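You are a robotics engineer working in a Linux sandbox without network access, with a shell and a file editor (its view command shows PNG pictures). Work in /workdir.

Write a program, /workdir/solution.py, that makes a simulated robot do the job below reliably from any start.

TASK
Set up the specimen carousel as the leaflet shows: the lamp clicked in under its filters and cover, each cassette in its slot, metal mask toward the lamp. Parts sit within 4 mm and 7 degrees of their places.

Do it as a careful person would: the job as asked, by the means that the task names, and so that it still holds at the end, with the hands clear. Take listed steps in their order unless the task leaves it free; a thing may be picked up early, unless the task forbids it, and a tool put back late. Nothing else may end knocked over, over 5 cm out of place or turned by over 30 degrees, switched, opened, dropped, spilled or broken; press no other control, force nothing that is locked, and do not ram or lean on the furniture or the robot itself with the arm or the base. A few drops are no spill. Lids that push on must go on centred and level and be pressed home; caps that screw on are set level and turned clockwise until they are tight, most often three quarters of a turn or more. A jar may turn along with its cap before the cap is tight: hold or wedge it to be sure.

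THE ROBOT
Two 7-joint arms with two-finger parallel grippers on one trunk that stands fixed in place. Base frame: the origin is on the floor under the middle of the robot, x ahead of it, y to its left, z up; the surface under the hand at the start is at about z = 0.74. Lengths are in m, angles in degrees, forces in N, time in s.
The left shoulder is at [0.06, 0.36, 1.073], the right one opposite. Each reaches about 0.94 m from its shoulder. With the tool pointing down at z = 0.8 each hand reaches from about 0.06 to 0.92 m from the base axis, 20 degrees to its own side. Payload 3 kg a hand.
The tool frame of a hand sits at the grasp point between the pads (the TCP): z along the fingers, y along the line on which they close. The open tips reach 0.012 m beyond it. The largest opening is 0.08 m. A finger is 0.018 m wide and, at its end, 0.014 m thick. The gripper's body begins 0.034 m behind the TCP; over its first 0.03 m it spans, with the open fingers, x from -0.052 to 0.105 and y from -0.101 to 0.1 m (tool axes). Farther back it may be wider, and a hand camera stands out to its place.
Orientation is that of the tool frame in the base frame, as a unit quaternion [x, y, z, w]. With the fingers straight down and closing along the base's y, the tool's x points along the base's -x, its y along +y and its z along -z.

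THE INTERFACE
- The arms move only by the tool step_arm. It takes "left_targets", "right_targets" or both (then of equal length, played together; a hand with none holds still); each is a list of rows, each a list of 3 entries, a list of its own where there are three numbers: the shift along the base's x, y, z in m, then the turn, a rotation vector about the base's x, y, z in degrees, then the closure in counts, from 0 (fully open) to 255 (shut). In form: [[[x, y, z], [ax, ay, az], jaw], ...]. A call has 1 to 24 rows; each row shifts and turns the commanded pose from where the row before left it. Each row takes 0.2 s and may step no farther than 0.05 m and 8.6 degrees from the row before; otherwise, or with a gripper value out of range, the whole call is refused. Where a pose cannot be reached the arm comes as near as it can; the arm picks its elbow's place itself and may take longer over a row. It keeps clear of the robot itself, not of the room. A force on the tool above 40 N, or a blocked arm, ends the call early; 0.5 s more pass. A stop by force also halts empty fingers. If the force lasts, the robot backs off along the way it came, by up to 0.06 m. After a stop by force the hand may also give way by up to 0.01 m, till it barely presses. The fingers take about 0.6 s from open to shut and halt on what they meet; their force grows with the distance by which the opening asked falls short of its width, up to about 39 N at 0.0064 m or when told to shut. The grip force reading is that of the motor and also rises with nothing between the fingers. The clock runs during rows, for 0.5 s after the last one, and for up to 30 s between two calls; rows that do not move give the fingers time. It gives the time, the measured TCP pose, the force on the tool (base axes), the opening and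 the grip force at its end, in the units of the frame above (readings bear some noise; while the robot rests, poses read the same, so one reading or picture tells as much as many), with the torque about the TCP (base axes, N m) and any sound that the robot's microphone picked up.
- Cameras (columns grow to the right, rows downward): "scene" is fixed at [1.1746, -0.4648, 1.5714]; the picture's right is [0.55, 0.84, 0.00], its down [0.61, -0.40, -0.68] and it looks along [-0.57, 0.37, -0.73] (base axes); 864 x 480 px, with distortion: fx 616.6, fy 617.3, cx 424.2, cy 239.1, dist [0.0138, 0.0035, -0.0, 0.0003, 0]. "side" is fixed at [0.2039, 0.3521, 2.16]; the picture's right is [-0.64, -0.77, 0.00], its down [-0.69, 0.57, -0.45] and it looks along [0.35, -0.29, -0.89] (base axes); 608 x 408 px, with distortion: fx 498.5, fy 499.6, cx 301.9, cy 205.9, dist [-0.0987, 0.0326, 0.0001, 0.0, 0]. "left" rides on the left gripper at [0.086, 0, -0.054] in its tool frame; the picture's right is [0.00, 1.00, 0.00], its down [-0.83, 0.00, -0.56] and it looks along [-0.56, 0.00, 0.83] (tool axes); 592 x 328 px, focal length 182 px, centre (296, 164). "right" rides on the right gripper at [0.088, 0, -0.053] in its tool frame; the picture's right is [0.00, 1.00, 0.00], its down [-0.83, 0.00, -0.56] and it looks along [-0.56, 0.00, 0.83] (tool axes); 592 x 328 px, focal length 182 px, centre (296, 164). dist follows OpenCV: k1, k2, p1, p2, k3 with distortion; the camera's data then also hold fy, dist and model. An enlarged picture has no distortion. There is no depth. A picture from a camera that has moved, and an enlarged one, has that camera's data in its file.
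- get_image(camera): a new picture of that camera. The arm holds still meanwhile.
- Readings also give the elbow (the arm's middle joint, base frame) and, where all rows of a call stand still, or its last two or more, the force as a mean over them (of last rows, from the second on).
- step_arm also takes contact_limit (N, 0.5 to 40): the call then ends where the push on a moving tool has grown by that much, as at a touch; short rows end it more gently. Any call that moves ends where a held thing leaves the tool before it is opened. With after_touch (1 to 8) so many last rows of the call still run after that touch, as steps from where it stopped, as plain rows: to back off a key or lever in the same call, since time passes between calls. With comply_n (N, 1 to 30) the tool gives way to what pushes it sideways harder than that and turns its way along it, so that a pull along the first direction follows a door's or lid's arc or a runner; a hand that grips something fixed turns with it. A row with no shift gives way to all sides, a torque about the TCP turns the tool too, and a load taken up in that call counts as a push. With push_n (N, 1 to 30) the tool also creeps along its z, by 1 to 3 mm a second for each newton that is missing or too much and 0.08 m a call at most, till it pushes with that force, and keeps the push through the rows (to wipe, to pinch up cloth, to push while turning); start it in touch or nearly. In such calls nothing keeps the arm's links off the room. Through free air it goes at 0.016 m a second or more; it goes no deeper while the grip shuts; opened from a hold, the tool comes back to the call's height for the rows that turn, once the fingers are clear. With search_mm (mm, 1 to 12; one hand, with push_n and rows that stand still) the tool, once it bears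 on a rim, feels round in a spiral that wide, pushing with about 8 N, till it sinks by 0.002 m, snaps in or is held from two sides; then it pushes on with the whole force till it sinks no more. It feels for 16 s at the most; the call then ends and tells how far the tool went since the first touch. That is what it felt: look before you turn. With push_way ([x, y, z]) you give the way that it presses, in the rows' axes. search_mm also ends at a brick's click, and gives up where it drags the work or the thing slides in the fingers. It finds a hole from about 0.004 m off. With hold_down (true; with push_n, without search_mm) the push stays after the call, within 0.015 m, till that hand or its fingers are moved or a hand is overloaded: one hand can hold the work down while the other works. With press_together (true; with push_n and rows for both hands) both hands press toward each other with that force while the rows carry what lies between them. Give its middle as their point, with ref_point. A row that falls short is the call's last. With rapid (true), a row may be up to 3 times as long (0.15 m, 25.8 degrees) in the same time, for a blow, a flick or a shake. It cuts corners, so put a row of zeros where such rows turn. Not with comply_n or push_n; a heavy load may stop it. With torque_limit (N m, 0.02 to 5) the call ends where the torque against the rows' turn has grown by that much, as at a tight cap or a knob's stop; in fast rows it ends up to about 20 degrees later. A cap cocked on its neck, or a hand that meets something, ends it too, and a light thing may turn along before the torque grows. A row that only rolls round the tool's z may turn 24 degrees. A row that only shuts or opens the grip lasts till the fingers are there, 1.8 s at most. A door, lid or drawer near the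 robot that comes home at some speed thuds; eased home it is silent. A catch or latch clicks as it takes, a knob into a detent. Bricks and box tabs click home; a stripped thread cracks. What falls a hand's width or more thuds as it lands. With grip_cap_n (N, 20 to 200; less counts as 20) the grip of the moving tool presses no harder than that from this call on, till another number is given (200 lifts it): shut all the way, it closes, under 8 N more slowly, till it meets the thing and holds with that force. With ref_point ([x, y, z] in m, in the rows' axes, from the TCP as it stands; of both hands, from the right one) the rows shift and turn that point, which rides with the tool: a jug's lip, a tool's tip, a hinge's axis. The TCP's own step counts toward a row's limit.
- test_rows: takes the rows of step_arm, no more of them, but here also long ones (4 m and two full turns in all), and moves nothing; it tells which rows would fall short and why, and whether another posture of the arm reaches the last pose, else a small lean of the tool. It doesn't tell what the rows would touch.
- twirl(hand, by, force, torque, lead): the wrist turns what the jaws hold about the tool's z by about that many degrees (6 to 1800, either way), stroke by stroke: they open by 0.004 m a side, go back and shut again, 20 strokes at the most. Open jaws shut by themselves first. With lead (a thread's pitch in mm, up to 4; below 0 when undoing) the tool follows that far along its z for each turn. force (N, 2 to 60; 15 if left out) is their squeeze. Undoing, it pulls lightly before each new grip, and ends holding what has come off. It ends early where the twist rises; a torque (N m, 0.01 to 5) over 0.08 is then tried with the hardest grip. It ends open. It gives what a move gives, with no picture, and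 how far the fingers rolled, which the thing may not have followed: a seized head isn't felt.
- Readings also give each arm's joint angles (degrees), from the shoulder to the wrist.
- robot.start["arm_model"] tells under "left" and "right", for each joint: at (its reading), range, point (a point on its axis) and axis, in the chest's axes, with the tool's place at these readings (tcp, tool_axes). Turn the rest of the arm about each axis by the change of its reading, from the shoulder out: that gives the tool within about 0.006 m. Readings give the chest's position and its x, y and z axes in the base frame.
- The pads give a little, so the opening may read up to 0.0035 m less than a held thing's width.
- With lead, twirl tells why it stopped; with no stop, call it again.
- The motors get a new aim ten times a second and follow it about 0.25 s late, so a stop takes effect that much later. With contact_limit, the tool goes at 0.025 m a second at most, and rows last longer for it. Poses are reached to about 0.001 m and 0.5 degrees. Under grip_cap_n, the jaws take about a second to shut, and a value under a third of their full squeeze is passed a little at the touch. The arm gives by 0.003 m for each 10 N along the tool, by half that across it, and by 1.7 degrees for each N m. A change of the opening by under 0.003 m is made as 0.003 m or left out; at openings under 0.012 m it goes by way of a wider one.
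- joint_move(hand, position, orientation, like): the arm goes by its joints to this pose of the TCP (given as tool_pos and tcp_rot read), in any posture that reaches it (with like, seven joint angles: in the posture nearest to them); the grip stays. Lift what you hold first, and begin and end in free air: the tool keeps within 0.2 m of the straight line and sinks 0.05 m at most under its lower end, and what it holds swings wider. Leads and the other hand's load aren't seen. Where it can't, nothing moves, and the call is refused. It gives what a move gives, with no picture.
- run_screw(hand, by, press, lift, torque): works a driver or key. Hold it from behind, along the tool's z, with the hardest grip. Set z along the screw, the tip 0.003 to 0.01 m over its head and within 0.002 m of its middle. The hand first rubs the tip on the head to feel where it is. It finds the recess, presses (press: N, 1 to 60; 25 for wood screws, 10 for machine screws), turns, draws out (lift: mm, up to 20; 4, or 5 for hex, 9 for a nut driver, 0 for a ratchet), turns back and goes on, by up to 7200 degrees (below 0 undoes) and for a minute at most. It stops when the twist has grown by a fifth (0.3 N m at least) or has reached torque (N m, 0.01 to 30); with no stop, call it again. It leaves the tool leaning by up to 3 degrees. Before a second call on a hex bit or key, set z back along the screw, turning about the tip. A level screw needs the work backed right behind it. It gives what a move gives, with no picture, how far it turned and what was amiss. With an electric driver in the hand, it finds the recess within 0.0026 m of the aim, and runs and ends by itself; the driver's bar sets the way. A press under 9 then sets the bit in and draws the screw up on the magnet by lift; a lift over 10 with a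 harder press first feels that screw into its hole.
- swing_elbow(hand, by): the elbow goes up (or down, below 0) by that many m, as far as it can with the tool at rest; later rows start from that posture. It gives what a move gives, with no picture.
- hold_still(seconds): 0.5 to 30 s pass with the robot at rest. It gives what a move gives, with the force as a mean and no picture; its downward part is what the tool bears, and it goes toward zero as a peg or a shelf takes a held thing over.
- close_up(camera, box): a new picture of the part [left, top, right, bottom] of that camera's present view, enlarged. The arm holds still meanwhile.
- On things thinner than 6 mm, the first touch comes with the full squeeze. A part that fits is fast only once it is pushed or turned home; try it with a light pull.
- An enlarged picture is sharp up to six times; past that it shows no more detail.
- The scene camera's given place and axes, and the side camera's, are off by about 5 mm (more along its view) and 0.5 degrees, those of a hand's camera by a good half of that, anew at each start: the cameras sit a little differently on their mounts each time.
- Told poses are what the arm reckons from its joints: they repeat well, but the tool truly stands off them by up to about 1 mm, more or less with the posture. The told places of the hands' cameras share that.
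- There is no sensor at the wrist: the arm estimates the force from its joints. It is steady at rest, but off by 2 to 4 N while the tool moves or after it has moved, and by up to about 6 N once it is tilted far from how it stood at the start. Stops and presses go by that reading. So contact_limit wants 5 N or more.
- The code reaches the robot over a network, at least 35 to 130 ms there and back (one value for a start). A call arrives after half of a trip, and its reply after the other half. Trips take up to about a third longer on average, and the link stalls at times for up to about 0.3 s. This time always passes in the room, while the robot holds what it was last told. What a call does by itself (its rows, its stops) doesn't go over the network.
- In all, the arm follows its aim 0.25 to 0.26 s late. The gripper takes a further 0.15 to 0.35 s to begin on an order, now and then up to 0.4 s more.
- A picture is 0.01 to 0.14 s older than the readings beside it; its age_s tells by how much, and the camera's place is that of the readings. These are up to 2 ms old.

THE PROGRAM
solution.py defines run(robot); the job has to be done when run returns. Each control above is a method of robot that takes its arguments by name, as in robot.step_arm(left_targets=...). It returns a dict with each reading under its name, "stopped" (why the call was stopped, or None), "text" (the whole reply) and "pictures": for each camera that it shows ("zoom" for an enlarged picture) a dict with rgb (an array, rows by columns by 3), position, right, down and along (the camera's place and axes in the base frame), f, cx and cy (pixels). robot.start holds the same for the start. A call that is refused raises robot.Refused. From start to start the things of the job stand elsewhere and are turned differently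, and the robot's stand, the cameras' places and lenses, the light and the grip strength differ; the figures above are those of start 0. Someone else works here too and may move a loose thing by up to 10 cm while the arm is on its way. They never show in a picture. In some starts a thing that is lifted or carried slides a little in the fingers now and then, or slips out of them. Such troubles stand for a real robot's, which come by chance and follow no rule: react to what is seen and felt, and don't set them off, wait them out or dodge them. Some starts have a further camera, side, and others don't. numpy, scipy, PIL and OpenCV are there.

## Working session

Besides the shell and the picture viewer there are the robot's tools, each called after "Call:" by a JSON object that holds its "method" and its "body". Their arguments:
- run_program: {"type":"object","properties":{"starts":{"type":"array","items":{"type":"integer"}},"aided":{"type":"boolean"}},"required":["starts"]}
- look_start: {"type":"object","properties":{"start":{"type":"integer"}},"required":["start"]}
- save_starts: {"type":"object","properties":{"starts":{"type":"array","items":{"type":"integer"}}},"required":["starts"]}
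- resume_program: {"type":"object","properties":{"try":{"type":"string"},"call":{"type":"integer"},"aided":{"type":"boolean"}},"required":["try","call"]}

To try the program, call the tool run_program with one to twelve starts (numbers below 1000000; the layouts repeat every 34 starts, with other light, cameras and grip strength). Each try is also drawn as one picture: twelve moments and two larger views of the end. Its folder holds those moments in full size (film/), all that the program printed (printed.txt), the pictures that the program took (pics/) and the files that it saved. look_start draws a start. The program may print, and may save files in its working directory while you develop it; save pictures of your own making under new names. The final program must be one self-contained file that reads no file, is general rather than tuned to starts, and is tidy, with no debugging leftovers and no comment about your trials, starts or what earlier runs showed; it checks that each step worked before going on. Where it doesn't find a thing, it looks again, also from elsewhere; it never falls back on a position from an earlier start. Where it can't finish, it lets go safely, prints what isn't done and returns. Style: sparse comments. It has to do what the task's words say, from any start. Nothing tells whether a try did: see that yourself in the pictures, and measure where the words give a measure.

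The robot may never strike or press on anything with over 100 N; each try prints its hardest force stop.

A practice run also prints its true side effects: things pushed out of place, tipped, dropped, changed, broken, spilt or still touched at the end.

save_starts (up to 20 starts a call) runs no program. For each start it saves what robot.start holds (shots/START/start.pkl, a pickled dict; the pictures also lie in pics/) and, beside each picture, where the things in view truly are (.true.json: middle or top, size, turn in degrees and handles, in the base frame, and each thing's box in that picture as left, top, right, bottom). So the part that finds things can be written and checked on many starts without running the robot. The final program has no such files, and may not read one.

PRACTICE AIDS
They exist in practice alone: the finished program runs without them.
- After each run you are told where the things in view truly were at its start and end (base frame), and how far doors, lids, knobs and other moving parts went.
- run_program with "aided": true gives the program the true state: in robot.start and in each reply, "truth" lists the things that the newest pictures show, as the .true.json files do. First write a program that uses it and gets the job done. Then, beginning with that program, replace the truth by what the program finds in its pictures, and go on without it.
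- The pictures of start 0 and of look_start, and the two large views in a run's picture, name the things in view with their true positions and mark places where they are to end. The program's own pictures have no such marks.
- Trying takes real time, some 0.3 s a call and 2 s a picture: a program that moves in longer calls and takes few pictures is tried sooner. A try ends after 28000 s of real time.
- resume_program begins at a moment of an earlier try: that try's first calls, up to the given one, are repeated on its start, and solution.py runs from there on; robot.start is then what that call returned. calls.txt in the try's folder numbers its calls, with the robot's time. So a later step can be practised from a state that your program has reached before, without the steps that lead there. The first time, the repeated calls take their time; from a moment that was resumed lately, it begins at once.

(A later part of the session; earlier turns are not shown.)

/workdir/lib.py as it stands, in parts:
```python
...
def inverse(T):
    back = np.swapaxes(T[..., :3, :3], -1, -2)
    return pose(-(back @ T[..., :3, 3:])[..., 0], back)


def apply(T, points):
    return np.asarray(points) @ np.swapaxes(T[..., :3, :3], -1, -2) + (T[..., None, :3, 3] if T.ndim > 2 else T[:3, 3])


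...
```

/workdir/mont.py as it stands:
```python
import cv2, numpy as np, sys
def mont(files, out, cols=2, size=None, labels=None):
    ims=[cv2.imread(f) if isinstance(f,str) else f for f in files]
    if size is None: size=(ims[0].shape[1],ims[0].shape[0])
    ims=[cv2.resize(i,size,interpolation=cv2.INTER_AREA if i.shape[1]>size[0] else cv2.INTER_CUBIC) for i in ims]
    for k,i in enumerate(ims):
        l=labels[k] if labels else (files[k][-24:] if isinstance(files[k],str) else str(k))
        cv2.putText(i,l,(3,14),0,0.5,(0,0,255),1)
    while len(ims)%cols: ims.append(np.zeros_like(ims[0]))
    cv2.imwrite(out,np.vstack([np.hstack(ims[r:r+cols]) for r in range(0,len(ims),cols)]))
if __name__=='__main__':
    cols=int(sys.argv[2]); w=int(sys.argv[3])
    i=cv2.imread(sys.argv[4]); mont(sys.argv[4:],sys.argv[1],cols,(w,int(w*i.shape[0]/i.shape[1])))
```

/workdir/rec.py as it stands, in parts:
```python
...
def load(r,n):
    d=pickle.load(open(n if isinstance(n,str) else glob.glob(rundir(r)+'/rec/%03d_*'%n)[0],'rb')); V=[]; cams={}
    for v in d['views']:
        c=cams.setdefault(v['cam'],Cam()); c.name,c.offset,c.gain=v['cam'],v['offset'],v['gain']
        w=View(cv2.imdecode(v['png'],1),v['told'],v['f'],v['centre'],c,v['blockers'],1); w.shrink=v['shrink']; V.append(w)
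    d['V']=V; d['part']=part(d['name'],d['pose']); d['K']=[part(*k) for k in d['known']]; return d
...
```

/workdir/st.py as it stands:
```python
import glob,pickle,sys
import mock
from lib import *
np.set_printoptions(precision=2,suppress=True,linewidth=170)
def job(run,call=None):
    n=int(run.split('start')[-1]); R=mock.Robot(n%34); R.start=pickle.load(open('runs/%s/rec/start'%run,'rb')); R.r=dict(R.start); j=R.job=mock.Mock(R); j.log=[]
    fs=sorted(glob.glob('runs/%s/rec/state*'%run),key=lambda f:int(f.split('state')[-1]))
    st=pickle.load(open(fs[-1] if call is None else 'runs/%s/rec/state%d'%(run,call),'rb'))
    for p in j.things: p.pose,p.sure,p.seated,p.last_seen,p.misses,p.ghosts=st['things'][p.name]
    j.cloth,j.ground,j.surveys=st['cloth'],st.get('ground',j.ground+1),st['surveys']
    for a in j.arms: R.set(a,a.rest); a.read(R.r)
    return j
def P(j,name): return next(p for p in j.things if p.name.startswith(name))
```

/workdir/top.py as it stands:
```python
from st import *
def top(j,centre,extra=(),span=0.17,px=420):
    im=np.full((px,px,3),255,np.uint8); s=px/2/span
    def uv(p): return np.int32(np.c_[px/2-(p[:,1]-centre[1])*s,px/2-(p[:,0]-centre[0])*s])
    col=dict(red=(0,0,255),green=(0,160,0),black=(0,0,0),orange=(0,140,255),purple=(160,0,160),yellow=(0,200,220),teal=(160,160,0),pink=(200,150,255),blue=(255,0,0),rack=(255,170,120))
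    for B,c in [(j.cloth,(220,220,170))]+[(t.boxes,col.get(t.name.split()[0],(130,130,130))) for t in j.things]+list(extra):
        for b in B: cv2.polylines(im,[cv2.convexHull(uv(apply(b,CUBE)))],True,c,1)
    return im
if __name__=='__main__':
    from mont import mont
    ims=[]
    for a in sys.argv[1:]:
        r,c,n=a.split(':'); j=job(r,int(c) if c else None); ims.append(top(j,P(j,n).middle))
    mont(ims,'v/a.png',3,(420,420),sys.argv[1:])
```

Call:
{"method": "run_program", "body": {"starts": [19,20,21,22,24,25,27,28,30,31,32,33], "aided": true}}

```text
start 19: the program ran to its end; ended at 1101 s after 899 calls; force stops 0; side effects: none; picture: runs/023_start19/film.png
truly, at the start (base frame, m): specimen carousel middle [0.666, 0.019, 0.769], turned -90.0 degrees; panel cassette middle [0.49, -0.209, 0.753], turned -150.0 degrees; swatch cassette middle [0.573, -0.288, 0.762], turned -16.0 degrees; swatch cassette middle [0.8, -0.234, 0.752], turned -101.0 degrees; swatch cassette middle [0.734, -0.324, 0.764], turned 28.0 degrees; swatch cassette middle [0.686, -0.21, 0.758], turned 107.0 degrees; swatch cassette middle [0.635, -0.299, 0.756], turned -86.0 degrees; swatch cassette middle [0.49, -0.287, 0.753], turned 44.0 degrees; swatch cassette middle [0.64, -0.177, 0.764], turned -65.0 degrees; swatch cassette middle [0.516, -0.399, 0.753], turned 21.0 degrees; narrow filter middle [0.556, 0.163, 0.792], turned -163.0 degrees; wide filter middle [0.449, 0.243, 0.796], turned -37.0 degrees; lamp cover middle [0.703, 0.215, 0.759], turned 124.0 degrees; xenon lamp middle [0.665, 0.305, 0.791], turned -90.0 degrees; parts tray middle [0.635, -0.26, 0.75], turned -90.0 degrees; parts tray middle [0.635, 0.25, 0.749], turned -90.0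 degrees
truly, at the end (base frame, m): specimen carousel middle [0.666, 0.019, 0.769], turned -90.0 degrees; panel cassette middle [0.597, -0.007, 0.83], turned 110.0 degrees; swatch cassette middle [0.63, -0.047, 0.83], turned 150.0 degrees; swatch cassette middle [0.681, -0.055, 0.83], turned -170.0 degrees; swatch cassette middle [0.726, -0.029, 0.83], turned -130.0 degrees; swatch cassette middle [0.743, 0.019, 0.83], turned -90.0 degrees; swatch cassette middle [0.725, 0.068, 0.83], turned -50.0 degrees; swatch cassette middle [0.68, 0.094, 0.83], turned -10.0 degrees; swatch cassette middle [0.629, 0.085, 0.83], turned 31.0 degrees; swatch cassette middle [0.596, 0.045, 0.83], turned 70.0 degrees; narrow filter middle [0.668, 0.02, 0.829], turned -139.0 degrees; wide filter middle [0.668, 0.02, 0.831], turned 7.0 degrees; lamp cover middle [0.668, 0.019, 0.893], turned 118.0 degrees; xenon lamp middle [0.668, 0.019, 0.83], turned -138.0 degrees
sim 1101 real 1201 cpu 143 troubles 10 ALL IN PLACE

start 20: the program ran to its end; ended at 1318 s after 1248 calls; force stops 0; side effects: none; picture: runs/023_start20/film.png
truly, at the start (base frame, m): specimen carousel middle [0.551, 0.117, 0.769], turned 178.0 degrees; panel cassette middle [0.677, -0.148, 0.751], turned -163.0 degrees; swatch cassette middle [0.696, -0.025, 0.752], turned 90.0 degrees; swatch cassette middle [0.598, -0.025, 0.753], turned 177.0 degrees; swatch cassette middle [0.743, -0.077, 0.76], turned 104.0 degrees; swatch cassette middle [0.777, -0.194, 0.754], turned -138.0 degrees; swatch cassette middle [0.646, -0.267, 0.76], turned 57.0 degrees; swatch cassette middle [0.733, -0.238, 0.764], turned -95.0 degrees; swatch cassette middle [0.49, -0.147, 0.753], turned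 43.0 degrees; swatch cassette middle [0.538, -0.303, 0.751], turned -65.0 degrees; narrow filter middle [0.581, 0.275, 0.792], turned 116.0 degrees; wide filter middle [0.438, 0.363, 0.796], turned -11.0 degrees; lamp cover middle [0.606, 0.392, 0.759], turned 159.0 degrees; xenon lamp middle [0.665, 0.405, 0.791], turned -90.0 degrees; parts tray middle [0.635, 0.35, 0.749], turned -90.0 degrees; parts tray middle [0.635, -0.16, 0.75], turned -90.0 degrees
truly, at the end (base frame, m): specimen carousel middle [0.551, 0.117, 0.769], turned 178.0 degrees; panel cassette middle [0.527, 0.188, 0.83], turned 18.0 degrees; swatch cassette middle [0.487, 0.157, 0.83], turned 59.0 degrees; swatch cassette middle [0.475, 0.106, 0.83], turned 98.0 degrees; swatch cassette middle [0.501, 0.059, 0.83], turned 138.0 degrees; swatch cassette middle [0.548, 0.04, 0.83], turned 178.0 degrees; swatch cassette middle [0.597, 0.056, 0.83], turned -142.0 degrees; swatch cassette middle [0.625, 0.101, 0.83], turned -102.0 degrees; swatch cassette middle [0.618, 0.152, 0.83], turned -62.0 degrees; swatch cassette middle [0.579, 0.186, 0.83], turned -22.0 degrees; narrow filter middle [0.551, 0.116, 0.829], turned 102.0 degrees; wide filter middle [0.551, 0.116, 0.831], turned -49.0 degrees; lamp cover middle [0.551, 0.116, 0.893], turned 126.0 degrees; xenon lamp middle [0.551, 0.116, 0.83], turned -100.0 degrees
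sim 1318 real 1521 cpu 248 troubles 2 ALL IN PLACE

start 21: the program ran to its end; ended at 969 s after 785 calls; force stops 0; side effects: none; picture: runs/023_start21/film.png
truly, at the start (base frame, m): specimen carousel middle [0.669, 0.013, 0.769], turned 2.0 degrees; panel cassette middle [0.608, -0.272, 0.761], turned 54.0 degrees; swatch cassette middle [0.59, -0.34, 0.753], turned -167.0 degrees; swatch cassette middle [0.667, -0.314, 0.751], turned 3.0 degrees; swatch cassette middle [0.8, -0.373, 0.746], turned -31.0 degrees; swatch cassette middle [0.494, -0.226, 0.753], turned -166.0 degrees; swatch cassette middle [0.68, -0.178, 0.753], turned 23.0 degrees; swatch cassette middle [0.788, -0.131, 0.751], turned -54.0 degrees; swatch cassette middle [0.557, -0.239, 0.764], turned 158.0 degrees; swatch cassette middle [0.487, -0.304, 0.753], turned -85.0 degrees; narrow filter middle [0.596, 0.19, 0.792], turned 159.0 degrees; wide filter middle [0.592, 0.279, 0.801], turned 17.0 degrees; lamp cover middle [0.733, 0.329, 0.759], turned -65.0 degrees; xenon lamp middle [0.657, 0.307, 0.791], turned -96.0 degrees; parts tray middle [0.635, -0.26, 0.75], turned -90.0 degrees; parts tray middle [0.621, 0.256, 0.749], turned -96.0 degrees
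truly, at the end (base frame, m): specimen carousel middle [0.669, 0.013, 0.769], turned 2.0 degrees; panel cassette middle [0.697, -0.056, 0.83], turned -158.0 degrees; swatch cassette middle [0.736, -0.021, 0.83], turned -118.0 degrees; swatch cassette middle [0.744, 0.03, 0.83], turned -78.0 degrees; swatch cassette middle [0.718, 0.078, 0.83], turned -38.0 degrees; swatch cassette middle [0.667, 0.09, 0.83], turned 2.0 degrees; swatch cassette middle [0.619, 0.072, 0.83], turned 42.0 degrees; swatch cassette middle [0.594, 0.026, 0.83], turned 82.0 degrees; swatch cassette middle [0.604, -0.026, 0.83], turned 121.0 degrees; swatch cassette middle [0.646, -0.055, 0.83], turned 162.0 degrees; narrow filter middle [0.67, 0.015, 0.829], turned 166.0 degrees; wide filter middle [0.67, 0.014, 0.831], turned -34.0 degrees; lamp cover middle [0.67, 0.014, 0.893], turned -106.0 degrees
sim 968 real 1126 cpu 143 troubles 0 OFF: yellow 4.3mm 4deg

start 22: the program ran to its end; ended at 1228 s after 1022 calls; force stops 0; side effects: none; picture: runs/023_start22/film.png
truly, at the start (base frame, m): specimen carousel middle [0.558, 0.053, 0.769], turned 13.0 degrees; panel cassette middle [0.677, -0.299, 0.754], turned 176.0 degrees; swatch cassette middle [0.623, -0.155, 0.767], turned -89.0 degrees; swatch cassette middle [0.601, -0.334, 0.756], turned -8.0 degrees; swatch cassette middle [0.676, -0.278, 0.763], turned -160.0 degrees; swatch cassette middle [0.726, -0.079, 0.753], turned -100.0 degrees; swatch cassette middle [0.779, -0.194, 0.754], turned 139.0 degrees; swatch cassette middle [0.576, -0.153, 0.759], turned -179.0 degrees; swatch cassette middle [0.636, -0.225, 0.768], turned 16.0 degrees; swatch cassette middle [0.415, -0.355, 0.746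], turned 89.0 degrees; narrow filter middle [0.626, 0.232, 0.792], turned 102.0 degrees; wide filter middle [0.542, 0.36, 0.801], turned -91.0 degrees; lamp cover middle [0.718, 0.375, 0.759], turned 8.0 degrees; xenon lamp middle [0.647, 0.357, 0.791], turned -91.0 degrees; parts tray middle [0.616, 0.303, 0.749], turned -91.0 degrees; leaflet middle [0.878, 0.341, 0.873], turned -89.0 degrees
truly, at the end (base frame, m): specimen carousel middle [0.558, 0.053, 0.769], turned 13.0 degrees; panel cassette middle [0.599, -0.01, 0.83], turned -147.0 degrees; swatch cassette middle [0.63, 0.031, 0.83], turned -107.0 degrees; swatch cassette middle [0.628, 0.083, 0.83], turned -67.0 degrees; swatch cassette middle [0.593, 0.121, 0.83], turned -27.0 degrees; swatch cassette middle [0.542, 0.128, 0.83], turned 13.0 degrees; swatch cassette middle [0.498, 0.1, 0.83], turned 53.0 degrees; swatch cassette middle [0.482, 0.05, 0.83], turned 93.0 degrees; swatch cassette middle [0.503, 0.002, 0.83], turned 133.0 degrees; swatch cassette middle [0.549, -0.022, 0.83], turned 173.0 degrees; narrow filter middle [0.558, 0.054, 0.829], turned 77.0 degrees; wide filter middle [0.558, 0.054, 0.831], turned -146.0 degrees; lamp cover middle [0.558, 0.054, 0.893], turned -47.0 degrees
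sim 1228 real 1441 cpu 257 troubles 3 ALL IN PLACE

start 24: the program ran to its end; ended at 871 s after 696 calls; force stops 0; side effects: none; picture: runs/023_start24/film.png
truly, at the start (base frame, m): specimen carousel middle [0.572, -0.014, 0.769], turned 11.0 degrees; panel cassette middle [0.606, -0.379, 0.759], turned 175.0 degrees; swatch cassette middle [0.592, -0.2, 0.757], turned -174.0 degrees; swatch cassette middle [0.586, -0.235, 0.751], turned 0.0 degrees; swatch cassette middle [0.686, -0.32, 0.751], turned -176.0 degrees; swatch cassette middle [0.652, -0.23, 0.768], turned -7.0 degrees; swatch cassette middle [0.574, -0.202, 0.767], turned -73.0 degrees; swatch cassette middle [0.683, -0.294, 0.761], turned 15.0 degrees; swatch cassette middle [0.546, -0.404, 0.752], turned -38.0 degrees; swatch cassette middle [0.395, -0.352, 0.746], turned 76.0 degrees; narrow filter middle [0.604, 0.161, 0.792], turned 112.0 degrees; wide filter middle [0.536, 0.259, 0.801], turned -27.0 degrees; lamp cover middle [0.708, 0.183, 0.759], turned -5.0 degrees; xenon lamp middle [0.667, 0.305, 0.791], turned -91.0 degrees; parts tray middle [0.636, 0.251, 0.749], turned -91.0 degrees; parts tray middle [0.635, -0.26, 0.75], turned -90.0 degrees
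truly, at the end (base frame, m): specimen carousel middle [0.572, -0.014, 0.769], turned 11.0 degrees; panel cassette middle [0.61, -0.077, 0.83], turned -149.0 degrees; swatch cassette middle [0.644, -0.037, 0.83], turned -109.0 degrees; swatch cassette middle [0.642, 0.015, 0.83], turned -69.0 degrees; swatch cassette middle [0.608, 0.054, 0.83], turned -29.0 degrees; swatch cassette middle [0.558, 0.062, 0.83], turned 11.0 degrees; swatch cassette middle [0.513, 0.036, 0.83], turned 51.0 degrees; swatch cassette middle [0.494, -0.013, 0.83], turned 91.0 degrees; swatch cassette middle [0.515, -0.062, 0.83], turned 131.0 degrees; swatch cassette middle [0.56, -0.087, 0.83], turned 171.0 degrees; narrow filter middle [0.572, -0.012, 0.829], turned 80.0 degrees; wide filter middle [0.571, -0.012, 0.831], turned -66.0 degrees; lamp cover middle [0.571, -0.011, 0.893], turned -24.0 degrees; xenon lamp middle [0.572, -0.012, 0.83], turned -135.0 degrees
sim 870 real 1107 cpu 152 troubles 0 ALL IN PLACE

start 25: the program ran to its end; ended at 1133 s after 803 calls; force stops 0; side effects: none; picture: runs/023_start25/film.png
truly, at the start (base frame, m): specimen carousel middle [0.609, 0.12, 0.769], turned -85.0 degrees; panel cassette middle [0.647, -0.148, 0.766], turned -54.0 degrees; swatch cassette middle [0.612, -0.124, 0.758], turned -70.0 degrees; swatch cassette middle [0.719, -0.124, 0.759], turned 96.0 degrees; swatch cassette middle [0.805, -0.092, 0.751], turned 77.0 degrees; swatch cassette middle [0.578, -0.218, 0.751], turned 178.0 degrees; swatch cassette middle [0.78, -0.034, 0.752], turned 90.0 degrees; swatch cassette middle [0.499, -0.149, 0.755], turned 132.0 degrees; swatch cassette middle [0.674, -0.201, 0.801], turned -34.0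 degrees; swatch cassette middle [0.486, -0.248, 0.753], turned -98.0 degrees; narrow filter middle [0.752, 0.277, 0.792], turned -86.0 degrees; wide filter middle [0.578, 0.351, 0.801], turned -58.0 degrees; lamp cover middle [0.731, 0.37, 0.759], turned -113.0 degrees; xenon lamp middle [0.673, 0.407, 0.791], turned -90.0 degrees; parts tray middle [0.642, 0.352, 0.749], turned -90.0 degrees; parts tray middle [0.635, -0.16, 0.75], turned -90.0 degrees
truly, at the end (base frame, m): specimen carousel middle [0.609, 0.12, 0.769], turned -85.0 degrees; panel cassette middle [0.541, 0.086, 0.83], turned 115.0 degrees; swatch cassette middle [0.58, 0.051, 0.83], turned 155.0 degrees; swatch cassette middle [0.631, 0.046, 0.83], turned -165.0 degrees; swatch cassette middle [0.673, 0.077, 0.83], turned -125.0 degrees; swatch cassette middle [0.686, 0.127, 0.83], turned -84.0 degrees; swatch cassette middle [0.664, 0.174, 0.83], turned -45.0 degrees; swatch cassette middle [0.617, 0.195, 0.83], turned -5.0 degrees; swatch cassette middle [0.567, 0.181, 0.83], turned 35.0 degrees; swatch cassette middle [0.537, 0.14, 0.83], turned 75.0 degrees; narrow filter middle [0.611, 0.12, 0.829], turned -122.0 degrees; wide filter middle [0.611, 0.12, 0.831], turned -80.0 degrees; lamp cover middle [0.611, 0.12, 0.893], turned -150.0 degrees
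sim 1133 real 1206 cpu 158 troubles 0 ALL IN PLACE

start 27: the program ran to its end; ended at 1204 s after 992 calls; force stops 0; side effects: none; picture: runs/023_start27/film.png
truly, at the start (base frame, m): specimen carousel middle [0.692, 0.162, 0.769], turned -80.0 degrees; panel cassette middle [0.744, -0.018, 0.764], turned 24.0 degrees; swatch cassette middle [0.833, -0.065, 0.753], turned 53.0 degrees; swatch cassette middle [0.851, -0.176, 0.751], turned -85.0 degrees; swatch cassette middle [0.675, -0.148, 0.758], turned 77.0 degrees; swatch cassette middle [0.544, -0.119, 0.753], turned -19.0 degrees; swatch cassette middle [0.766, -0.225, 0.756], turned 74.0 degrees; swatch cassette middle [0.681, -0.061, 0.763], turned -73.0 degrees; swatch cassette middle [0.731, -0.034, 0.753], turned -28.0 degrees; swatch cassette middle [0.591, -0.237, 0.754], turned -89.0 degrees; narrow filter middle [0.69, 0.41, 0.792], turned 114.0 degrees; wide filter middle [0.484, 0.452, 0.796], turned 120.0 degrees; lamp cover middle [0.789, 0.459, 0.759], turned 122.0 degrees; xenon lamp middle [0.715, 0.455, 0.791], turned -90.0 degrees; teal t-shirt middle [0.729, -0.346, 0.77], its own corners (two of the hem, then the upper outer ends) [[0.74, -0.378, 0.749], [0.747, -0.352, 0.741], [0.815, -0.288, 0.741], [0.629, -0.373, 0.742]], the middle of its top edge [0.712, -0.302, 0.742], 22% lying open; parts tray middle [0.685, -0.11, 0.75], turned -90.0 degrees
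truly, at the end (base frame, m): specimen carousel middle [0.692, 0.161, 0.769], turned -80.0 degrees; panel cassette middle [0.628, 0.124, 0.83], turned 120.0 degrees; swatch cassette middle [0.667, 0.09, 0.83], turned 160.0 degrees; swatch cassette middle [0.718, 0.092, 0.83], turned -160.0 degrees; swatch cassette middle [0.759, 0.124, 0.83], turned -120.0 degrees; swatch cassette middle [0.768, 0.175, 0.83], turned -80.0 degrees; swatch cassette middle [0.741, 0.22, 0.83], turned -40.0 degrees; swatch cassette middle [0.693, 0.238, 0.83], turned 0.0 degrees; swatch cassette middle [0.644, 0.22, 0.83], turned 40.0 degrees; swatch cassette middle [0.618, 0.175, 0.83], turned 81.0 degrees; narrow filter middle [0.693, 0.162, 0.829], turned 100.0 degrees; wide filter middle [0.693, 0.162, 0.831], turned 91.0 degrees; lamp cover middle [0.693, 0.163, 0.893], turned 86.0 degrees; xenon lamp middle [0.693, 0.162, 0.83], turned -120.0 degrees
sim 1204 real 1390 cpu 241 troubles 3 ALL IN PLACE

start 28: the program ran to its end; ended at 959 s after 749 calls; force stops 0; side effects: none; picture: runs/023_start28/film.png
truly, at the start (base frame, m): specimen carousel middle [0.721, -0.009, 0.769], turned -83.0 degrees; panel cassette middle [0.658, -0.408, 0.753], turned 157.0 degrees; swatch cassette middle [0.774, -0.238, 0.751], turned 7.0 degrees; swatch cassette middle [0.688, -0.445, 0.748], turned 179.0 degrees; swatch cassette middle [0.795, -0.12, 0.753], turned 159.0 degrees; swatch cassette middle [0.779, -0.354, 0.753], turned -4.0 degrees; swatch cassette middle [0.697, -0.244, 0.751], turned 170.0 degrees; swatch cassette middle [0.586, -0.287, 0.753], turned -110.0 degrees; swatch cassette middle [0.676, -0.223, 0.763], turned 72.0 degrees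; swatch cassette middle [0.579, -0.342, 0.752], turned -109.0 degrees; narrow filter middle [0.625, 0.174, 0.792], turned -166.0 degrees; wide filter middle [0.523, 0.25, 0.796], turned -143.0 degrees; lamp cover middle [0.785, 0.2, 0.759], turned -90.0 degrees; xenon lamp middle [0.765, 0.305, 0.791], turned -90.0 degrees; parts tray middle [0.735, 0.25, 0.749], turned -90.0 degrees; parts tray middle [0.735, -0.26, 0.75], turned -90.0 degrees
truly, at the end (base frame, m): specimen carousel middle [0.721, -0.009, 0.769], turned -83.0 degrees; panel cassette middle [0.655, -0.044, 0.83], turned 117.0 degrees; swatch cassette middle [0.693, -0.079, 0.83], turned 157.0 degrees; swatch cassette middle [0.745, -0.082, 0.83], turned -163.0 degrees; swatch cassette middle [0.786, -0.05, 0.83], turned -123.0 degrees; swatch cassette middle [0.798, 0.0, 0.83], turned -83.0 degrees; swatch cassette middle [0.775, 0.046, 0.83], turned -43.0 degrees; swatch cassette middle [0.726, 0.066, 0.83], turned -3.0 degrees; swatch cassette middle [0.677, 0.051, 0.83], turned 37.0 degrees; swatch cassette middle [0.649, 0.008, 0.83], turned 77.0 degrees; narrow filter middle [0.723, -0.009, 0.829], turned 150.0 degrees; wide filter middle [0.723, -0.009, 0.831], turned 139.0 degrees; lamp cover middle [0.722, -0.008, 0.893], turned -101.0 degrees; xenon lamp middle [0.723, -0.009, 0.83], turned -118.0 degrees
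sim 959 real 1107 cpu 125 troubles 0 ALL IN PLACE

start 30: the program ran to its end; ended at 950 s after 810 calls; force stops 0; side effects: none; picture: runs/023_start30/film.png
truly, at the start (base frame, m): specimen carousel middle [0.718, -0.094, 0.769], turned 101.0 degrees; panel cassette middle [0.474, 0.113, 0.754], turned -139.0 degrees; swatch cassette middle [0.463, 0.248, 0.75], turned -170.0 degrees; swatch cassette middle [0.707, 0.192, 0.759], turned 83.0 degrees; swatch cassette middle [0.513, 0.195, 0.761], turned -59.0 degrees; swatch cassette middle [0.445, 0.148, 0.763], turned -64.0 degrees; swatch cassette middle [0.569, 0.307, 0.763], turned 179.0 degrees; swatch cassette middle [0.571, 0.147, 0.751], turned 14.0 degrees; swatch cassette middle [0.436, 0.05, 0.75], turned -85.0 degrees; swatch cassette middle [0.829, 0.232, 0.746], turned -169.0 degrees; narrow filter middle [0.612, -0.315, 0.792], turned 141.0 degrees; wide filter middle [0.698, -0.408, 0.801], turned 95.0 degrees; lamp cover middle [0.508, -0.303, 0.759], turned 92.0 degrees; xenon lamp middle [0.593, -0.416, 0.791], turned 95.0 degrees; parts tray middle [0.618, -0.359, 0.749], turned 95.0 degrees; teal t-shirt middle [0.571, 0.399, 0.768], its own corners (two of the hem, then the upper outer ends) [[0.559, 0.432, 0.747], [0.553, 0.406, 0.741], [0.485, 0.337, 0.741], [0.672, 0.423, 0.741]], the middle of its top edge [0.588, 0.354, 0.741], 22% lying open
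truly, at the end (base frame, m): specimen carousel middle [0.719, -0.104, 0.769], turned 102.0 degrees; panel cassette middle [0.782, -0.064, 0.83], turned -58.0 degrees; swatch cassette middle [0.741, -0.032, 0.83], turned -18.0 degrees; swatch cassette middle [0.69, -0.037, 0.83], turned 22.0 degrees; swatch cassette middle [0.654, -0.07, 0.83], turned 62.0 degrees; swatch cassette middle [0.643, -0.12, 0.83], turned 102.0 degrees; swatch cassette middle [0.671, -0.164, 0.83], turned 142.0 degrees; swatch cassette middle [0.72, -0.181, 0.83], turned -178.0 degrees; swatch cassette middle [0.768, -0.161, 0.83], turned -138.0 degrees; swatch cassette middle [0.793, -0.115, 0.83], turned -98.0 degrees; narrow filter middle [0.718, -0.104, 0.829], turned 139.0 degrees; wide filter middle [0.718, -0.104, 0.831], turned 147.0 degrees; lamp cover middle [0.718, -0.103, 0.893], turned 166.0 degrees; leaflet middle [0.357, -0.35, 0.873], turned 90.0 degrees
sim 950 real 1097 cpu 128 troubles 3 OFF: green 3.3mm 4deg, yellow 3.8mm 4deg

start 31: the program ran to its end; ended at 965 s after 752 calls; force stops 1, the hardest at 45 N; side effects: lc right tipped; picture: runs/023_start31/film.png
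truly, at the start (base frame, m): specimen carousel middle [0.634, 0.087, 0.769], turned -5.0 degrees; panel cassette middle [0.598, -0.123, 0.754], turned 90.0 degrees; swatch cassette middle [0.641, -0.256, 0.753], turned -9.0 degrees; swatch cassette middle [0.604, -0.183, 0.766], turned -77.0 degrees; swatch cassette middle [0.72, -0.121, 0.757], turned 90.0 degrees; swatch cassette middle [0.742, -0.045, 0.756], turned 143.0 degrees; swatch cassette middle [0.788, -0.22, 0.761], turned -82.0 degrees; swatch cassette middle [0.812, -0.03, 0.754], turned -165.0 degrees; swatch cassette middle [0.625, -0.247, 0.764], turned 0.0 degrees; swatch cassette middle [0.475, -0.208, 0.746], turned 153.0 degrees; narrow filter middle [0.651, 0.305, 0.792], turned 45.0 degrees; wide filter middle [0.477, 0.329, 0.796], turned -120.0 degrees; lamp cover middle [0.744, 0.28, 0.759], turned 44.0 degrees; xenon lamp middle [0.715, 0.405, 0.791], turned -90.0 degrees; parts tray middle [0.685, -0.16, 0.75], turned -90.0 degrees; teal t-shirt middle [0.729, -0.396, 0.77], its own corners (two of the hem, then the upper outer ends) [[0.74, -0.428, 0.749], [0.747, -0.402, 0.741], [0.815, -0.338, 0.741], [0.629, -0.423, 0.742]], the middle of its top edge [0.712, -0.352, 0.742], 22% lying open
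truly, at the end (base frame, m): specimen carousel middle [0.712, 0.118, 0.769], turned -5.0 degrees; panel cassette middle [0.303, -0.045, 0.759], turned -148.0 degrees; swatch cassette middle [0.775, 0.076, 0.83], turned -125.0 degrees; swatch cassette middle [0.788, 0.127, 0.83], turned -85.0 degrees; swatch cassette middle [0.482, 0.035, 0.75], turned -71.0 degrees; swatch cassette middle [0.415, 0.033, 0.746], turned 145.0 degrees; swatch cassette middle [0.768, -0.249, 0.745], turned -58.0 degrees; swatch cassette middle [0.815, -0.028, 0.746], turned -159.0 degrees; swatch cassette middle [0.32, -0.167, 0.746], turned -36.0 degrees; swatch cassette middle [0.454, -0.241, 0.746], turned 123.0 degrees; narrow filter middle [0.713, 0.119, 0.829], turned 38.0 degrees; wide filter middle [0.713, 0.12, 0.831], turned 176.0 degrees; lamp cover middle [0.712, 0.12, 0.893], turned 31.0 degrees
sim 964 real 1393 cpu 381 troubles 12 OFF: black 444.1mm 90deg, yellow 325.7mm 93deg, purple 354.4mm 150deg, orange 450.2mm 93deg, blue 257.0mm 126deg, pink 419.8mm 151deg, teal 378.4mm 89

start 32: the program ran to its end; ended at 213 s after 226 calls; force stops 0; side effects: none; picture: runs/023_start32/film.png
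truly, at the start (base frame, m): specimen carousel middle [0.617, -0.113, 0.769], turned 84.0 degrees; panel cassette middle [0.776, 0.084, 0.751], turned -92.0 degrees; swatch cassette middle [0.465, 0.21, 0.753], turned -118.0 degrees; swatch cassette middle [0.661, 0.069, 0.753], turned -13.0 degrees; swatch cassette middle [0.502, 0.317, 0.756], turned 3.0 degrees; swatch cassette middle [0.595, 0.2, 0.762], turned 67.0 degrees; swatch cassette middle [0.582, 0.214, 0.751], turned 9.0 degrees; swatch cassette middle [0.588, 0.256, 0.762], turned 76.0 degrees; swatch cassette middle [0.54, 0.149, 0.763], turned 72.0 degrees; swatch cassette middle [0.76, 0.353, 0.746], turned 68.0 degrees; narrow filter middle [0.609, -0.277, 0.792], turned 160.0 degrees; wide filter middle [0.783, -0.363, 0.796], turned 15.0 degrees; lamp cover middle [0.508, -0.309, 0.759], turned 5.0 degrees; xenon lamp middle [0.574, -0.411, 0.791], turned 91.0 degrees; leaflet middle [0.36, -0.405, 0.873], turned 90.0 degrees; parts tray middle [0.603, -0.356, 0.749], turned 91.0 degrees
truly, at the end (base frame, m): specimen carousel middle [0.617, -0.113, 0.769], turned 84.0 degrees; panel cassette middle [0.776, 0.084, 0.751], turned -92.0 degrees; swatch cassette middle [0.465, 0.21, 0.753], turned -118.0 degrees; swatch cassette middle [0.661, 0.069, 0.753], turned -13.0 degrees; swatch cassette middle [0.502, 0.317, 0.756], turned 3.0 degrees; swatch cassette middle [0.595, 0.2, 0.762], turned 67.0 degrees; swatch cassette middle [0.582, 0.214, 0.751], turned 9.0 degrees; swatch cassette middle [0.588, 0.256, 0.762], turned 76.0 degrees; swatch cassette middle [0.54, 0.149, 0.763], turned 72.0 degrees; swatch cassette middle [0.76, 0.353, 0.746], turned 68.0 degrees; narrow filter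 middle [0.609, -0.277, 0.792], turned 160.0 degrees; wide filter middle [0.783, -0.363, 0.796], turned 15.0 degrees; lamp cover middle [0.508, -0.309, 0.759], turned 5.0 degrees; xenon lamp middle [0.574, -0.411, 0.791], turned 91.0 degrees; leaflet middle [0.36, -0.405, 0.873], turned 90.0 degrees
sim 212 real 795 cpu 208 troubles 12 OFF: black 213.6mm 82deg, red 335.2mm 96deg, green 140.5mm 85deg, yellow 387.2mm 89deg, purple 317.2mm 92deg, orange 378.8mm 115deg, blue 447.1mm 95de

start 33: the program ran to its end; ended at 928 s after 739 calls; force stops 0; side effects: none; picture: runs/023_start33/film.png
truly, at the start (base frame, m): specimen carousel middle [0.549, 0.05, 0.769], turned -17.0 degrees; panel cassette middle [0.66, -0.311, 0.755], turned -6.0 degrees; swatch cassette middle [0.584, -0.12, 0.753], turned -168.0 degrees; swatch cassette middle [0.799, -0.16, 0.752], turned -78.0 degrees; swatch cassette middle [0.753, -0.245, 0.76], turned 53.0 degrees; swatch cassette middle [0.584, -0.292, 0.753], turned 156.0 degrees; swatch cassette middle [0.624, -0.25, 0.764], turned -140.0 degrees; swatch cassette middle [0.747, -0.176, 0.764], turned -101.0 degrees; swatch cassette middle [0.772, -0.283, 0.762], turned -87.0 degrees; swatch cassette middle [0.424, -0.319, 0.746], turned -53.0 degrees; narrow filter middle [0.541, 0.217, 0.792], turned -48.0 degrees; wide filter middle [0.466, 0.276, 0.796], turned -160.0 degrees; lamp cover middle [0.728, 0.216, 0.759], turned 147.0 degrees; xenon lamp middle [0.665, 0.355, 0.791], turned -90.0 degrees; teal t-shirt middle [0.679, -0.446, 0.77], its own corners (two of the hem, then the upper outer ends) [[0.69, -0.478, 0.749], [0.697, -0.452, 0.741], [0.765, -0.388, 0.741], [0.579, -0.473, 0.742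]], the middle of its top edge [0.662, -0.402, 0.742], 22% lying open; parts tray middle [0.635, -0.21, 0.75], turned -90.0 degrees
truly, at the end (base frame, m): specimen carousel middle [0.549, 0.05, 0.769], turned -17.0 degrees; panel cassette middle [0.553, -0.025, 0.83], turned -177.0 degrees; swatch cassette middle [0.6, -0.004, 0.83], turned -137.0 degrees; swatch cassette middle [0.624, 0.041, 0.83], turned -98.0 degrees; swatch cassette middle [0.613, 0.092, 0.83], turned -57.0 degrees; swatch cassette middle [0.572, 0.124, 0.83], turned -17.0 degrees; swatch cassette middle [0.52, 0.121, 0.83], turned 22.0 degrees; swatch cassette middle [0.483, 0.085, 0.83], turned 63.0 degrees; swatch cassette middle [0.475, 0.034, 0.83], turned 103.0 degrees; swatch cassette middle [0.504, -0.008, 0.83], turned 143.0 degrees; narrow filter middle [0.549, 0.051, 0.829], turned -55.0 degrees; wide filter middle [0.549, 0.051, 0.831], turned 151.0 degrees; lamp cover middle [0.55, 0.051, 0.893], turned 117.0 degrees; xenon lamp middle [0.549, 0.051, 0.83], turned -135.0 degrees
sim 928 real 1097 cpu 132 troubles 2 ALL IN PLACE
```

```bash
cd /workdir && cut -c1-200 runs/023_start32/log.txt | head -24; echo; grep -n -E '!!|MOVE|PUSH|#[0-9]+ |look_for|put_down' runs/023_start31/log.txt | cut -c1-210 | sed -n 1,90p
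```

```text
 145.4 stock leaflet ? cloth 18
 145.4 cams [(array([ 1. , -0.6,  1.6,  0.4, -0.2,  0.3]), array([101.4,  99.8,  99. ])), (array([ 2.4,  4.1,  3.9, -0. ,  0.2,  0.1]), array([100.5, 100. ,  99.6]))]
 145.4 MOVE #202 lamp []
 178.3 !! no clear way for the right arm
 178.3 MOVE #204 lamp []
 180.3 !! no clear way for the right arm
 180.3 MOVE #205 lamp []
 182.9 !! the right arm fell short: out of reach
 182.9 MOVE #207 lamp []
 185.2 !! the right arm fell short: out of reach
 185.2 MOVE #209 lamp []
 187.4 !! the right arm fell short: out of reach
 187.4 MOVE #211 lamp []
 189.7 !! the right arm fell short: out of reach
 189.7 MOVE #213 lamp []
 192.0 !! the right arm fell short: out of reach
 192.0 MOVE #215 lamp []
 194.4 !! the right arm fell short: out of reach
 194.4 MOVE #217 green cassette []
 202.2 !! no clear way for the left arm
 202.2 MOVE #220 green cassette []
 204.9 !! no clear way for the left arm
 204.9 MOVE #221 green cassette []
 207.7 !! no clear way for the left arm

3:  69.2 MOVE #81 blue cassette ['carousel']
5: 107.8 MOVE #87 purple cassette ['carousel', 'blue cassette']
11: 174.0   close_on #126 right purple cassette cost 0.7 w 38 open 50 tip [ 7.  0. 77.] z [10.  0. -0.]
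17: 197.3   put_down True
19: 206.8   close_on #148 left blue cassette cost 2.5 w 38 open 50 tip [ 6.4 -1.1 84.3] z [ 9.5 -1.7 -2.6]
21: 213.1    #152 step_arm stopped in row 3 (left hand): the force on the tool changed by as much as was asked; the c [] [array([1.7, 0.2, 0.8])]
22: 213.9 !! the fingers missed the blue cassette
23: 216.5 MOVE #154 blue cassette ['carousel']
25: 220.5   close_on #157 left blue cassette cost 3.5 w 38 open 50 tip [ 6.4 -1.1 75.3] z [ 9.5 -1.7 -2.6]
27: 226.7    #161 step_arm stopped in row 3 (left hand): the force on the tool changed by as much as was asked; the c [] [array([2.4, 1.3, 1.3])]
28: 227.6 !! the fingers missed the blue cassette
29: 230.2 MOVE #163 lamp []
31: 235.2   close_on #167 left lamp cost 0.0 w 16 open 28 tip [ 0.  0. 78.] z [  0.   0. -10.]
36: 248.2 !! the carousel isn't where it was
37: 253.1 MOVE #185 lamp []
38: 255.5 !! no clear way for the right arm
39: 257.0 !! no clear way for the right arm
40: 258.5 !! no clear way for the right arm
43: 273.8     look_for carousel off 84 mm 1 deg roll 0 err [1.7 1.9 0. ] tilt 0.0/0 rack [ 685.3 -159.7  750.1]
50: 291.9    #231 step_arm stopped in row 14 (left hand): the force on the tool changed by as much as was asked; the  ['heard: snap'] [array([-2. ,  0.9, -1.2])]
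53: 295.7 MOVE #235 narrow filter []
55: 299.2   close_on #239 left narrow filter cost 0.0 w 32 open 44 tip [ 0.  0. 81.] z [  0.   0. -10.]
65: 324.6    #258 step_arm stopped in row 13 (left hand): the force on the tool changed by as much as was asked; the  [] [array([ 3. ,  1.7, -1.2])]
68: 328.0 MOVE #262 wide filter []
70: 332.6   close_on #266 left wide filter cost 0.0 w 50 open 62 tip [ 0.  0. 99.] z [  0.   0. -10.]
80: 358.3    #284 step_arm stopped in row 9 (left hand): the force on the tool changed by as much as was asked; the c [] [array([ 2. ,  0.4, -1.6])]
83: 362.2 MOVE #288 cover []
85: 366.4   close_on #293 left cover cost 0.0 w 22 open 34 tip [ 0.   0.  16.5] z [  0.   0. -10.]
95: 389.1    #311 step_arm stopped in row 10 (left hand): the force on the tool changed by as much as was asked; the  [] [array([ 1. , -0.6,  0.5])]
98: 392.6 MOVE #315 green cassette []
101: 401.1   close_on #320 right green cassette cost 0.3 w 38 open 49 tip [-7.  0. 32.] z [-10.   0.  -0.]
116: 448.1    #354 step_arm stopped in row 15 (left hand): the force on the tool changed by as much as was asked; the  [] [array([ 1.6,  0.4, -1.4])]
119: 452.4 MOVE #359 red cassette []
120: 452.4 MOVE #359 pink cassette ['red cassette']
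122: 461.1   close_on #364 right pink cassette cost 0.4 w 38 open 50 tip [ 3.5  0.  59. ] z [10.  0. -0.]
128: 482.6   put_down True
131: 493.8   close_on #388 right red cassette cost 0.9 w 38 open 49 tip [ 3.5  0.  77. ] z [10.  0. -0.]
135: 515.0    #400 step_arm stopped in row 15 (right hand): the force on the tool passed its limit at 45 N (the readin [] [array([-1.3, -2.3, -3.3])]
150: 566.9    #431 step_arm stopped in row 14 (left hand): the force on the tool changed by as much as was asked; the  [] [array([ 1. , -0.4, -0.5])]
153: 570.4 MOVE #435 black cassette []
155: 580.3   close_on #439 left black cassette cost 0.3 w 38 open 49 tip [ 7.  0. 32.] z [10.  0. -0.]
161: 603.1 !! the black cassette has shifted in the left hand
162: 603.1 MOVE #453 black cassette []
165: 610.9 !! the black cassette has shifted in the left hand
166: 610.9 MOVE #458 black cassette []
168: 619.6    #460 step_arm stopped in row 21 (left hand): the held thing left the tool; the commanded pose is now the ['heard: thud'] [array([-2.3,  3.2, -2.9])]
170: 620.8 !! the black cassette slipped out of the left hand
171: 621.8 MOVE #462 black cassette []
172: 626.0    #463 joint_move  ['heard: thud'] []
183: 705.6 !! the black cassette wasn't found
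184: 705.6 MOVE #559 black cassette []
187: 824.6 !! the black cassette wasn't found
188: 824.6 MOVE #657 black cassette []
191: 930.0 !! the black cassette wasn't found
193: 964.5 !! Not done: black cassette, orange cassette, purple cassette, yellow cassette, teal cassette, pink cassette, blue cassette
```

```bash
cd /workdir && sed -n '131,140p;153,192p' runs/023_start31/log.txt | cut -c1-230; grep -n "AREA" src/*.py | head; sed -n 396,402p runs/023_start31/calls.txt | cut -c1-250
```

```text
 493.8   close_on #388 right red cassette cost 0.9 w 38 open 49 tip [ 3.5  0.  77. ] z [10.  0. -0.]
 497.8   65 sight red s0.85 q0.68/0.65 n372 moved 0.1 0.3 err [ 0.4 -0.3  0.6] tilt 85.4/85 yaw 0.3 
 502.2     grasp right 37.2/37.5 True
 509.3     trails_cloth True
 515.0    #400 step_arm stopped in row 15 (right hand): the force on the tool passed its limit at 45 N (the readin [] [array([-1.3, -2.3, -3.3])]
 517.3     trails_cloth False
 517.3   66 sight_load red s0.66 q0.58/0.58 n179 moved 0.9 0.3 err [ 0.6 -0.2  0.9] tilt 129.9/130 yaw -0.3 
 520.6    REFUSED joint_move it found no way there; nothing moved right [42.  -1.5 87.1] [  38.    10.9    1.1  141.7   96.9   33.1 -139.5] from [array([-25.4, -42. ,   0.4, 143.6,   0.1,  78.4, -69. ]), array([ -7.1,  19. ,   2. 
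 535.7   67 sight_load red s0.65 q0.39/0.43 n368 moved 1.8 0.7 err [ 1.  -0.3  0.4] tilt 45.0/45 yaw -0.7 
 537.2   68 sight_load red s0.67 q0.44/0.41 n306 moved 0.7 0.2 err [1.1 0.2 0.1] tilt 45.2/45 yaw -0.6 
 570.4 MOVE #435 black cassette []
 580.3   74 sight black s0.75 q0.71/0.71 n182 moved 1.5 1.1 err [0.3 0.3 1.4] tilt 90.3/90 yaw 0.1 
 580.3   close_on #439 left black cassette cost 0.3 w 38 open 49 tip [ 7.  0. 32.] z [10.  0. -0.]
 584.2   75 sight black s0.86 q0.74/0.72 n364 moved 0.0 0.3 err [0.3 0.2 1.3] tilt 90.2/90 yaw 0.1 
 588.6     grasp left 37.2/37.5 True
 591.6   76 sight_load black s0.53 q0.59/0.59 n167 moved 7.4 16.3 err [ 1.6 -0.5  0.9] tilt 106.3/107 yaw -0.5 
 603.1   77 sight_load black s0.41 q0.45/0.07 n223 moved 30.1 50.0 err [ 0.7  0.6 -0.4] tilt 108.4/114 yaw -0.3 
 603.1   hand_over None
 603.1 !! the black cassette has shifted in the left hand
 603.1 MOVE #453 black cassette []
 610.9   78 sight_load black s0.61 q0.32/0.05 n246 moved 26.8 40.0 err [ 0.1  4.3 -0.3] tilt 123.1/133 yaw -0.6 
 610.9   hand_over None
 610.9 !! the black cassette has shifted in the left hand
 610.9 MOVE #458 black cassette []
 614.4    REFUSED joint_move it found no way there; nothing moved left [42.1  4.2 91.3] [ 16.9  16.6   1.9 147.  107.1  81.7  11.3] from [array([  26.1,    5.7,   -2.5,  149.2,  104.5,   64.8, -154. ]), array([-25.8, -41.9,   0.4,
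 619.6    #460 step_arm stopped in row 21 (left hand): the held thing left the tool; the commanded pose is now the ['heard: thud'] [array([-2.3,  3.2, -2.9])]
 620.8   hand_over None
 620.8 !! the black cassette slipped out of the left hand
 621.8 MOVE #462 black cassette []
 626.0    #463 joint_move  ['heard: thud'] []
 637.5   79 recheck orange s0.41 q0.17/0.14 n372 moved 0.0 0.0 err [21.1 28.5 16.8] tilt 104.9/88 yaw -24.5 UNSURE
 637.5   80 recheck purple s0.16 q0.17/0.17 n759 moved 0.0 0.0 err [ 6.2 -2.4 -0.5] tilt 90.2/89 yaw 5.4 UNSURE
 637.5   81 recheck yellow s0.09 q0.01/0.00 n397 moved 0.0 0.0 err [-93.5 -93.5  11.4] tilt 92.5/89 yaw 69.0 UNSURE
 637.5   82 recheck teal s0.68 q0.20/0.07 n635 moved 0.0 0.0 err [20.5 33.6 -1.5] tilt 89.5/89 yaw 30.0 UNSURE
 637.5   83 recheck pink s0.03 q0.00/0.00 n765 moved 0.0 0.0 err [73.3 47.7 -0.1] tilt 89.4/88 yaw 69.6 UNSURE
 637.5   84 recheck blue s0.73 q0.35/0.43 n295 moved 4.5 10.4 err [-0.9  0.4  3.2] tilt 90.9/89 yaw -1.2 
 637.5   85 recheck rack s0.24 q0.00/0.00 n960 moved 0.0 0.0  UNSURE
 637.5 stock black ? | purple ? | pink ? | rack ? cloth 20
 705.6   87 recheck blue s0.89 q0.47/0.44 n1173 moved 4.6 2.8 err [ 1.5 -0.3 -0.7] tilt 89.7/89 yaw -0.1 
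 705.6 stock black ? | purple ? | pink ? | rack ? cloth 21
 705.6 !! the black cassette wasn't found
 705.6 MOVE #559 black cassette []
 760.1 stock black ? | purple ? | pink ? | rack ? cloth 22
 824.6 stock black ? | purple ? | pink ? | rack ? cloth 22
 824.6 !! the black cassette wasn't found
 824.6 MOVE #657 black cassette []
 871.4 stock black ? | purple ? | pink ? | rack ? cloth 22
 930.0 stock black ? | purple ? | pink ? | rack ? cloth 22
 930.0 !! the black cassette wasn't found
 930.0 STOP Enough()
src/d_camera.py:46:            small = cv2.resize(self.rgb, None, fx=self.shrink, fy=self.shrink, interpolation=cv2.INTER_AREA)
src/e_vision.py:4:AREA = np.array([[0.28, -0.72], [1.02, 0.72]])
src/e_vision.py:256:    def anywhere(self, area=AREA, count=8000, ghosts=(), hints=()):
src/g_job.py:165:                fit = Finder(shape, views, self.known()).anywhere(AREA, count, ghosts, hints)
396 506.5 s step_arm
397 509.3 s joint_move
398 509.4 s close_up
399 511.5 s step_arm
400 515.0 s step_arm
401 516.1 s step_arm
402 517.3 s joint_move
```

View /workdir/runs/023_start31/film.png

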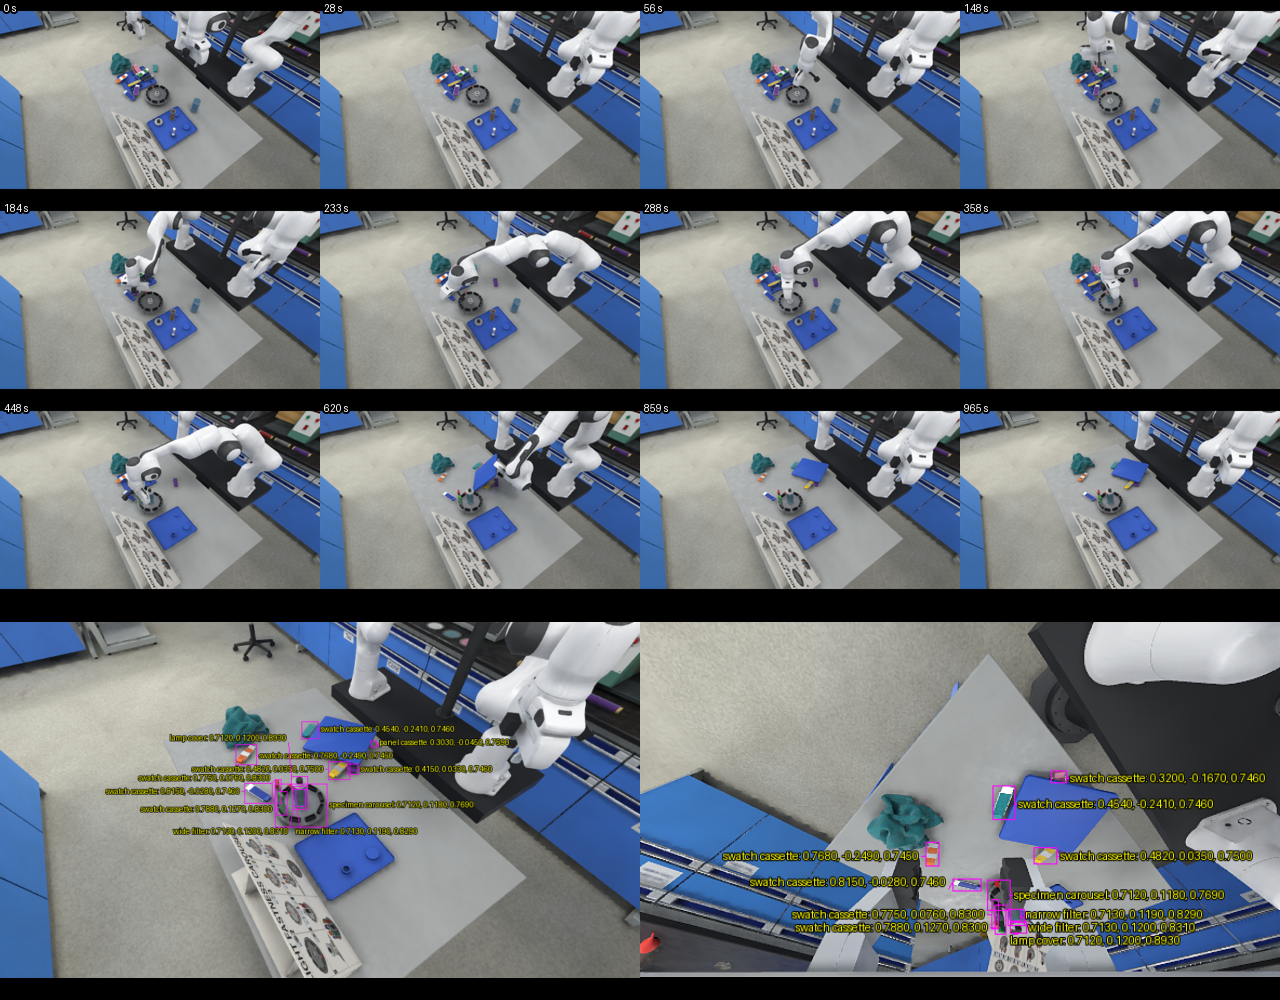

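```bash
cd /workdir && python3 rec.py 023_start31 74 75 76 77 && cp v/a.png v/b.png && python3 top.py 023_start31:435:black 023_start25:0:orange 2>&1 | tail -1; python3 top.py 023_start31:435:black; python3 - <<'E'
from st import *
import glob
for f in sorted(glob.glob('data/*.world'),key=lambda f:int(f[5:-6])):
    W,cl,gr=pickle.load(open(f,'rb'))
    if W['rack'] is None: continue
    for n,P_ in W.items():
        if 'cassette' in n and P_ is not None:
            L=inverse(W['rack'])@P_; m=apply(L,0.056*Z)*1e3
            if abs(L[1,2])>0.99 and abs(abs(m[0])-37.5)<4 and abs(L[2,0])>0.9: print(f,n,m,L[:3,2],L[2,1].round(2))
E
```

```text
FileNotFoundError: [Errno 2] No such file or directory: 'runs/023_start25/rec/state0'
data/6.world pink cassette [-36.91  83.56  19.18] [0.09 0.99 0.06] -0.39
data/10.world pink cassette [-38.35 -65.04  20.06] [ 0.02 -0.99  0.12] -0.26
data/12.world purple cassette [ 36.74 104.37  19.13] [-0.09  0.99  0.05] 0.36
data/31.world black cassette [-37.64 -86.88  13.18] [ 0.  1. -0.] -0.0
data/31.world yellow cassette [-38.88  36.16  16.17] [-0.01  1.   -0.04] 0.28
```

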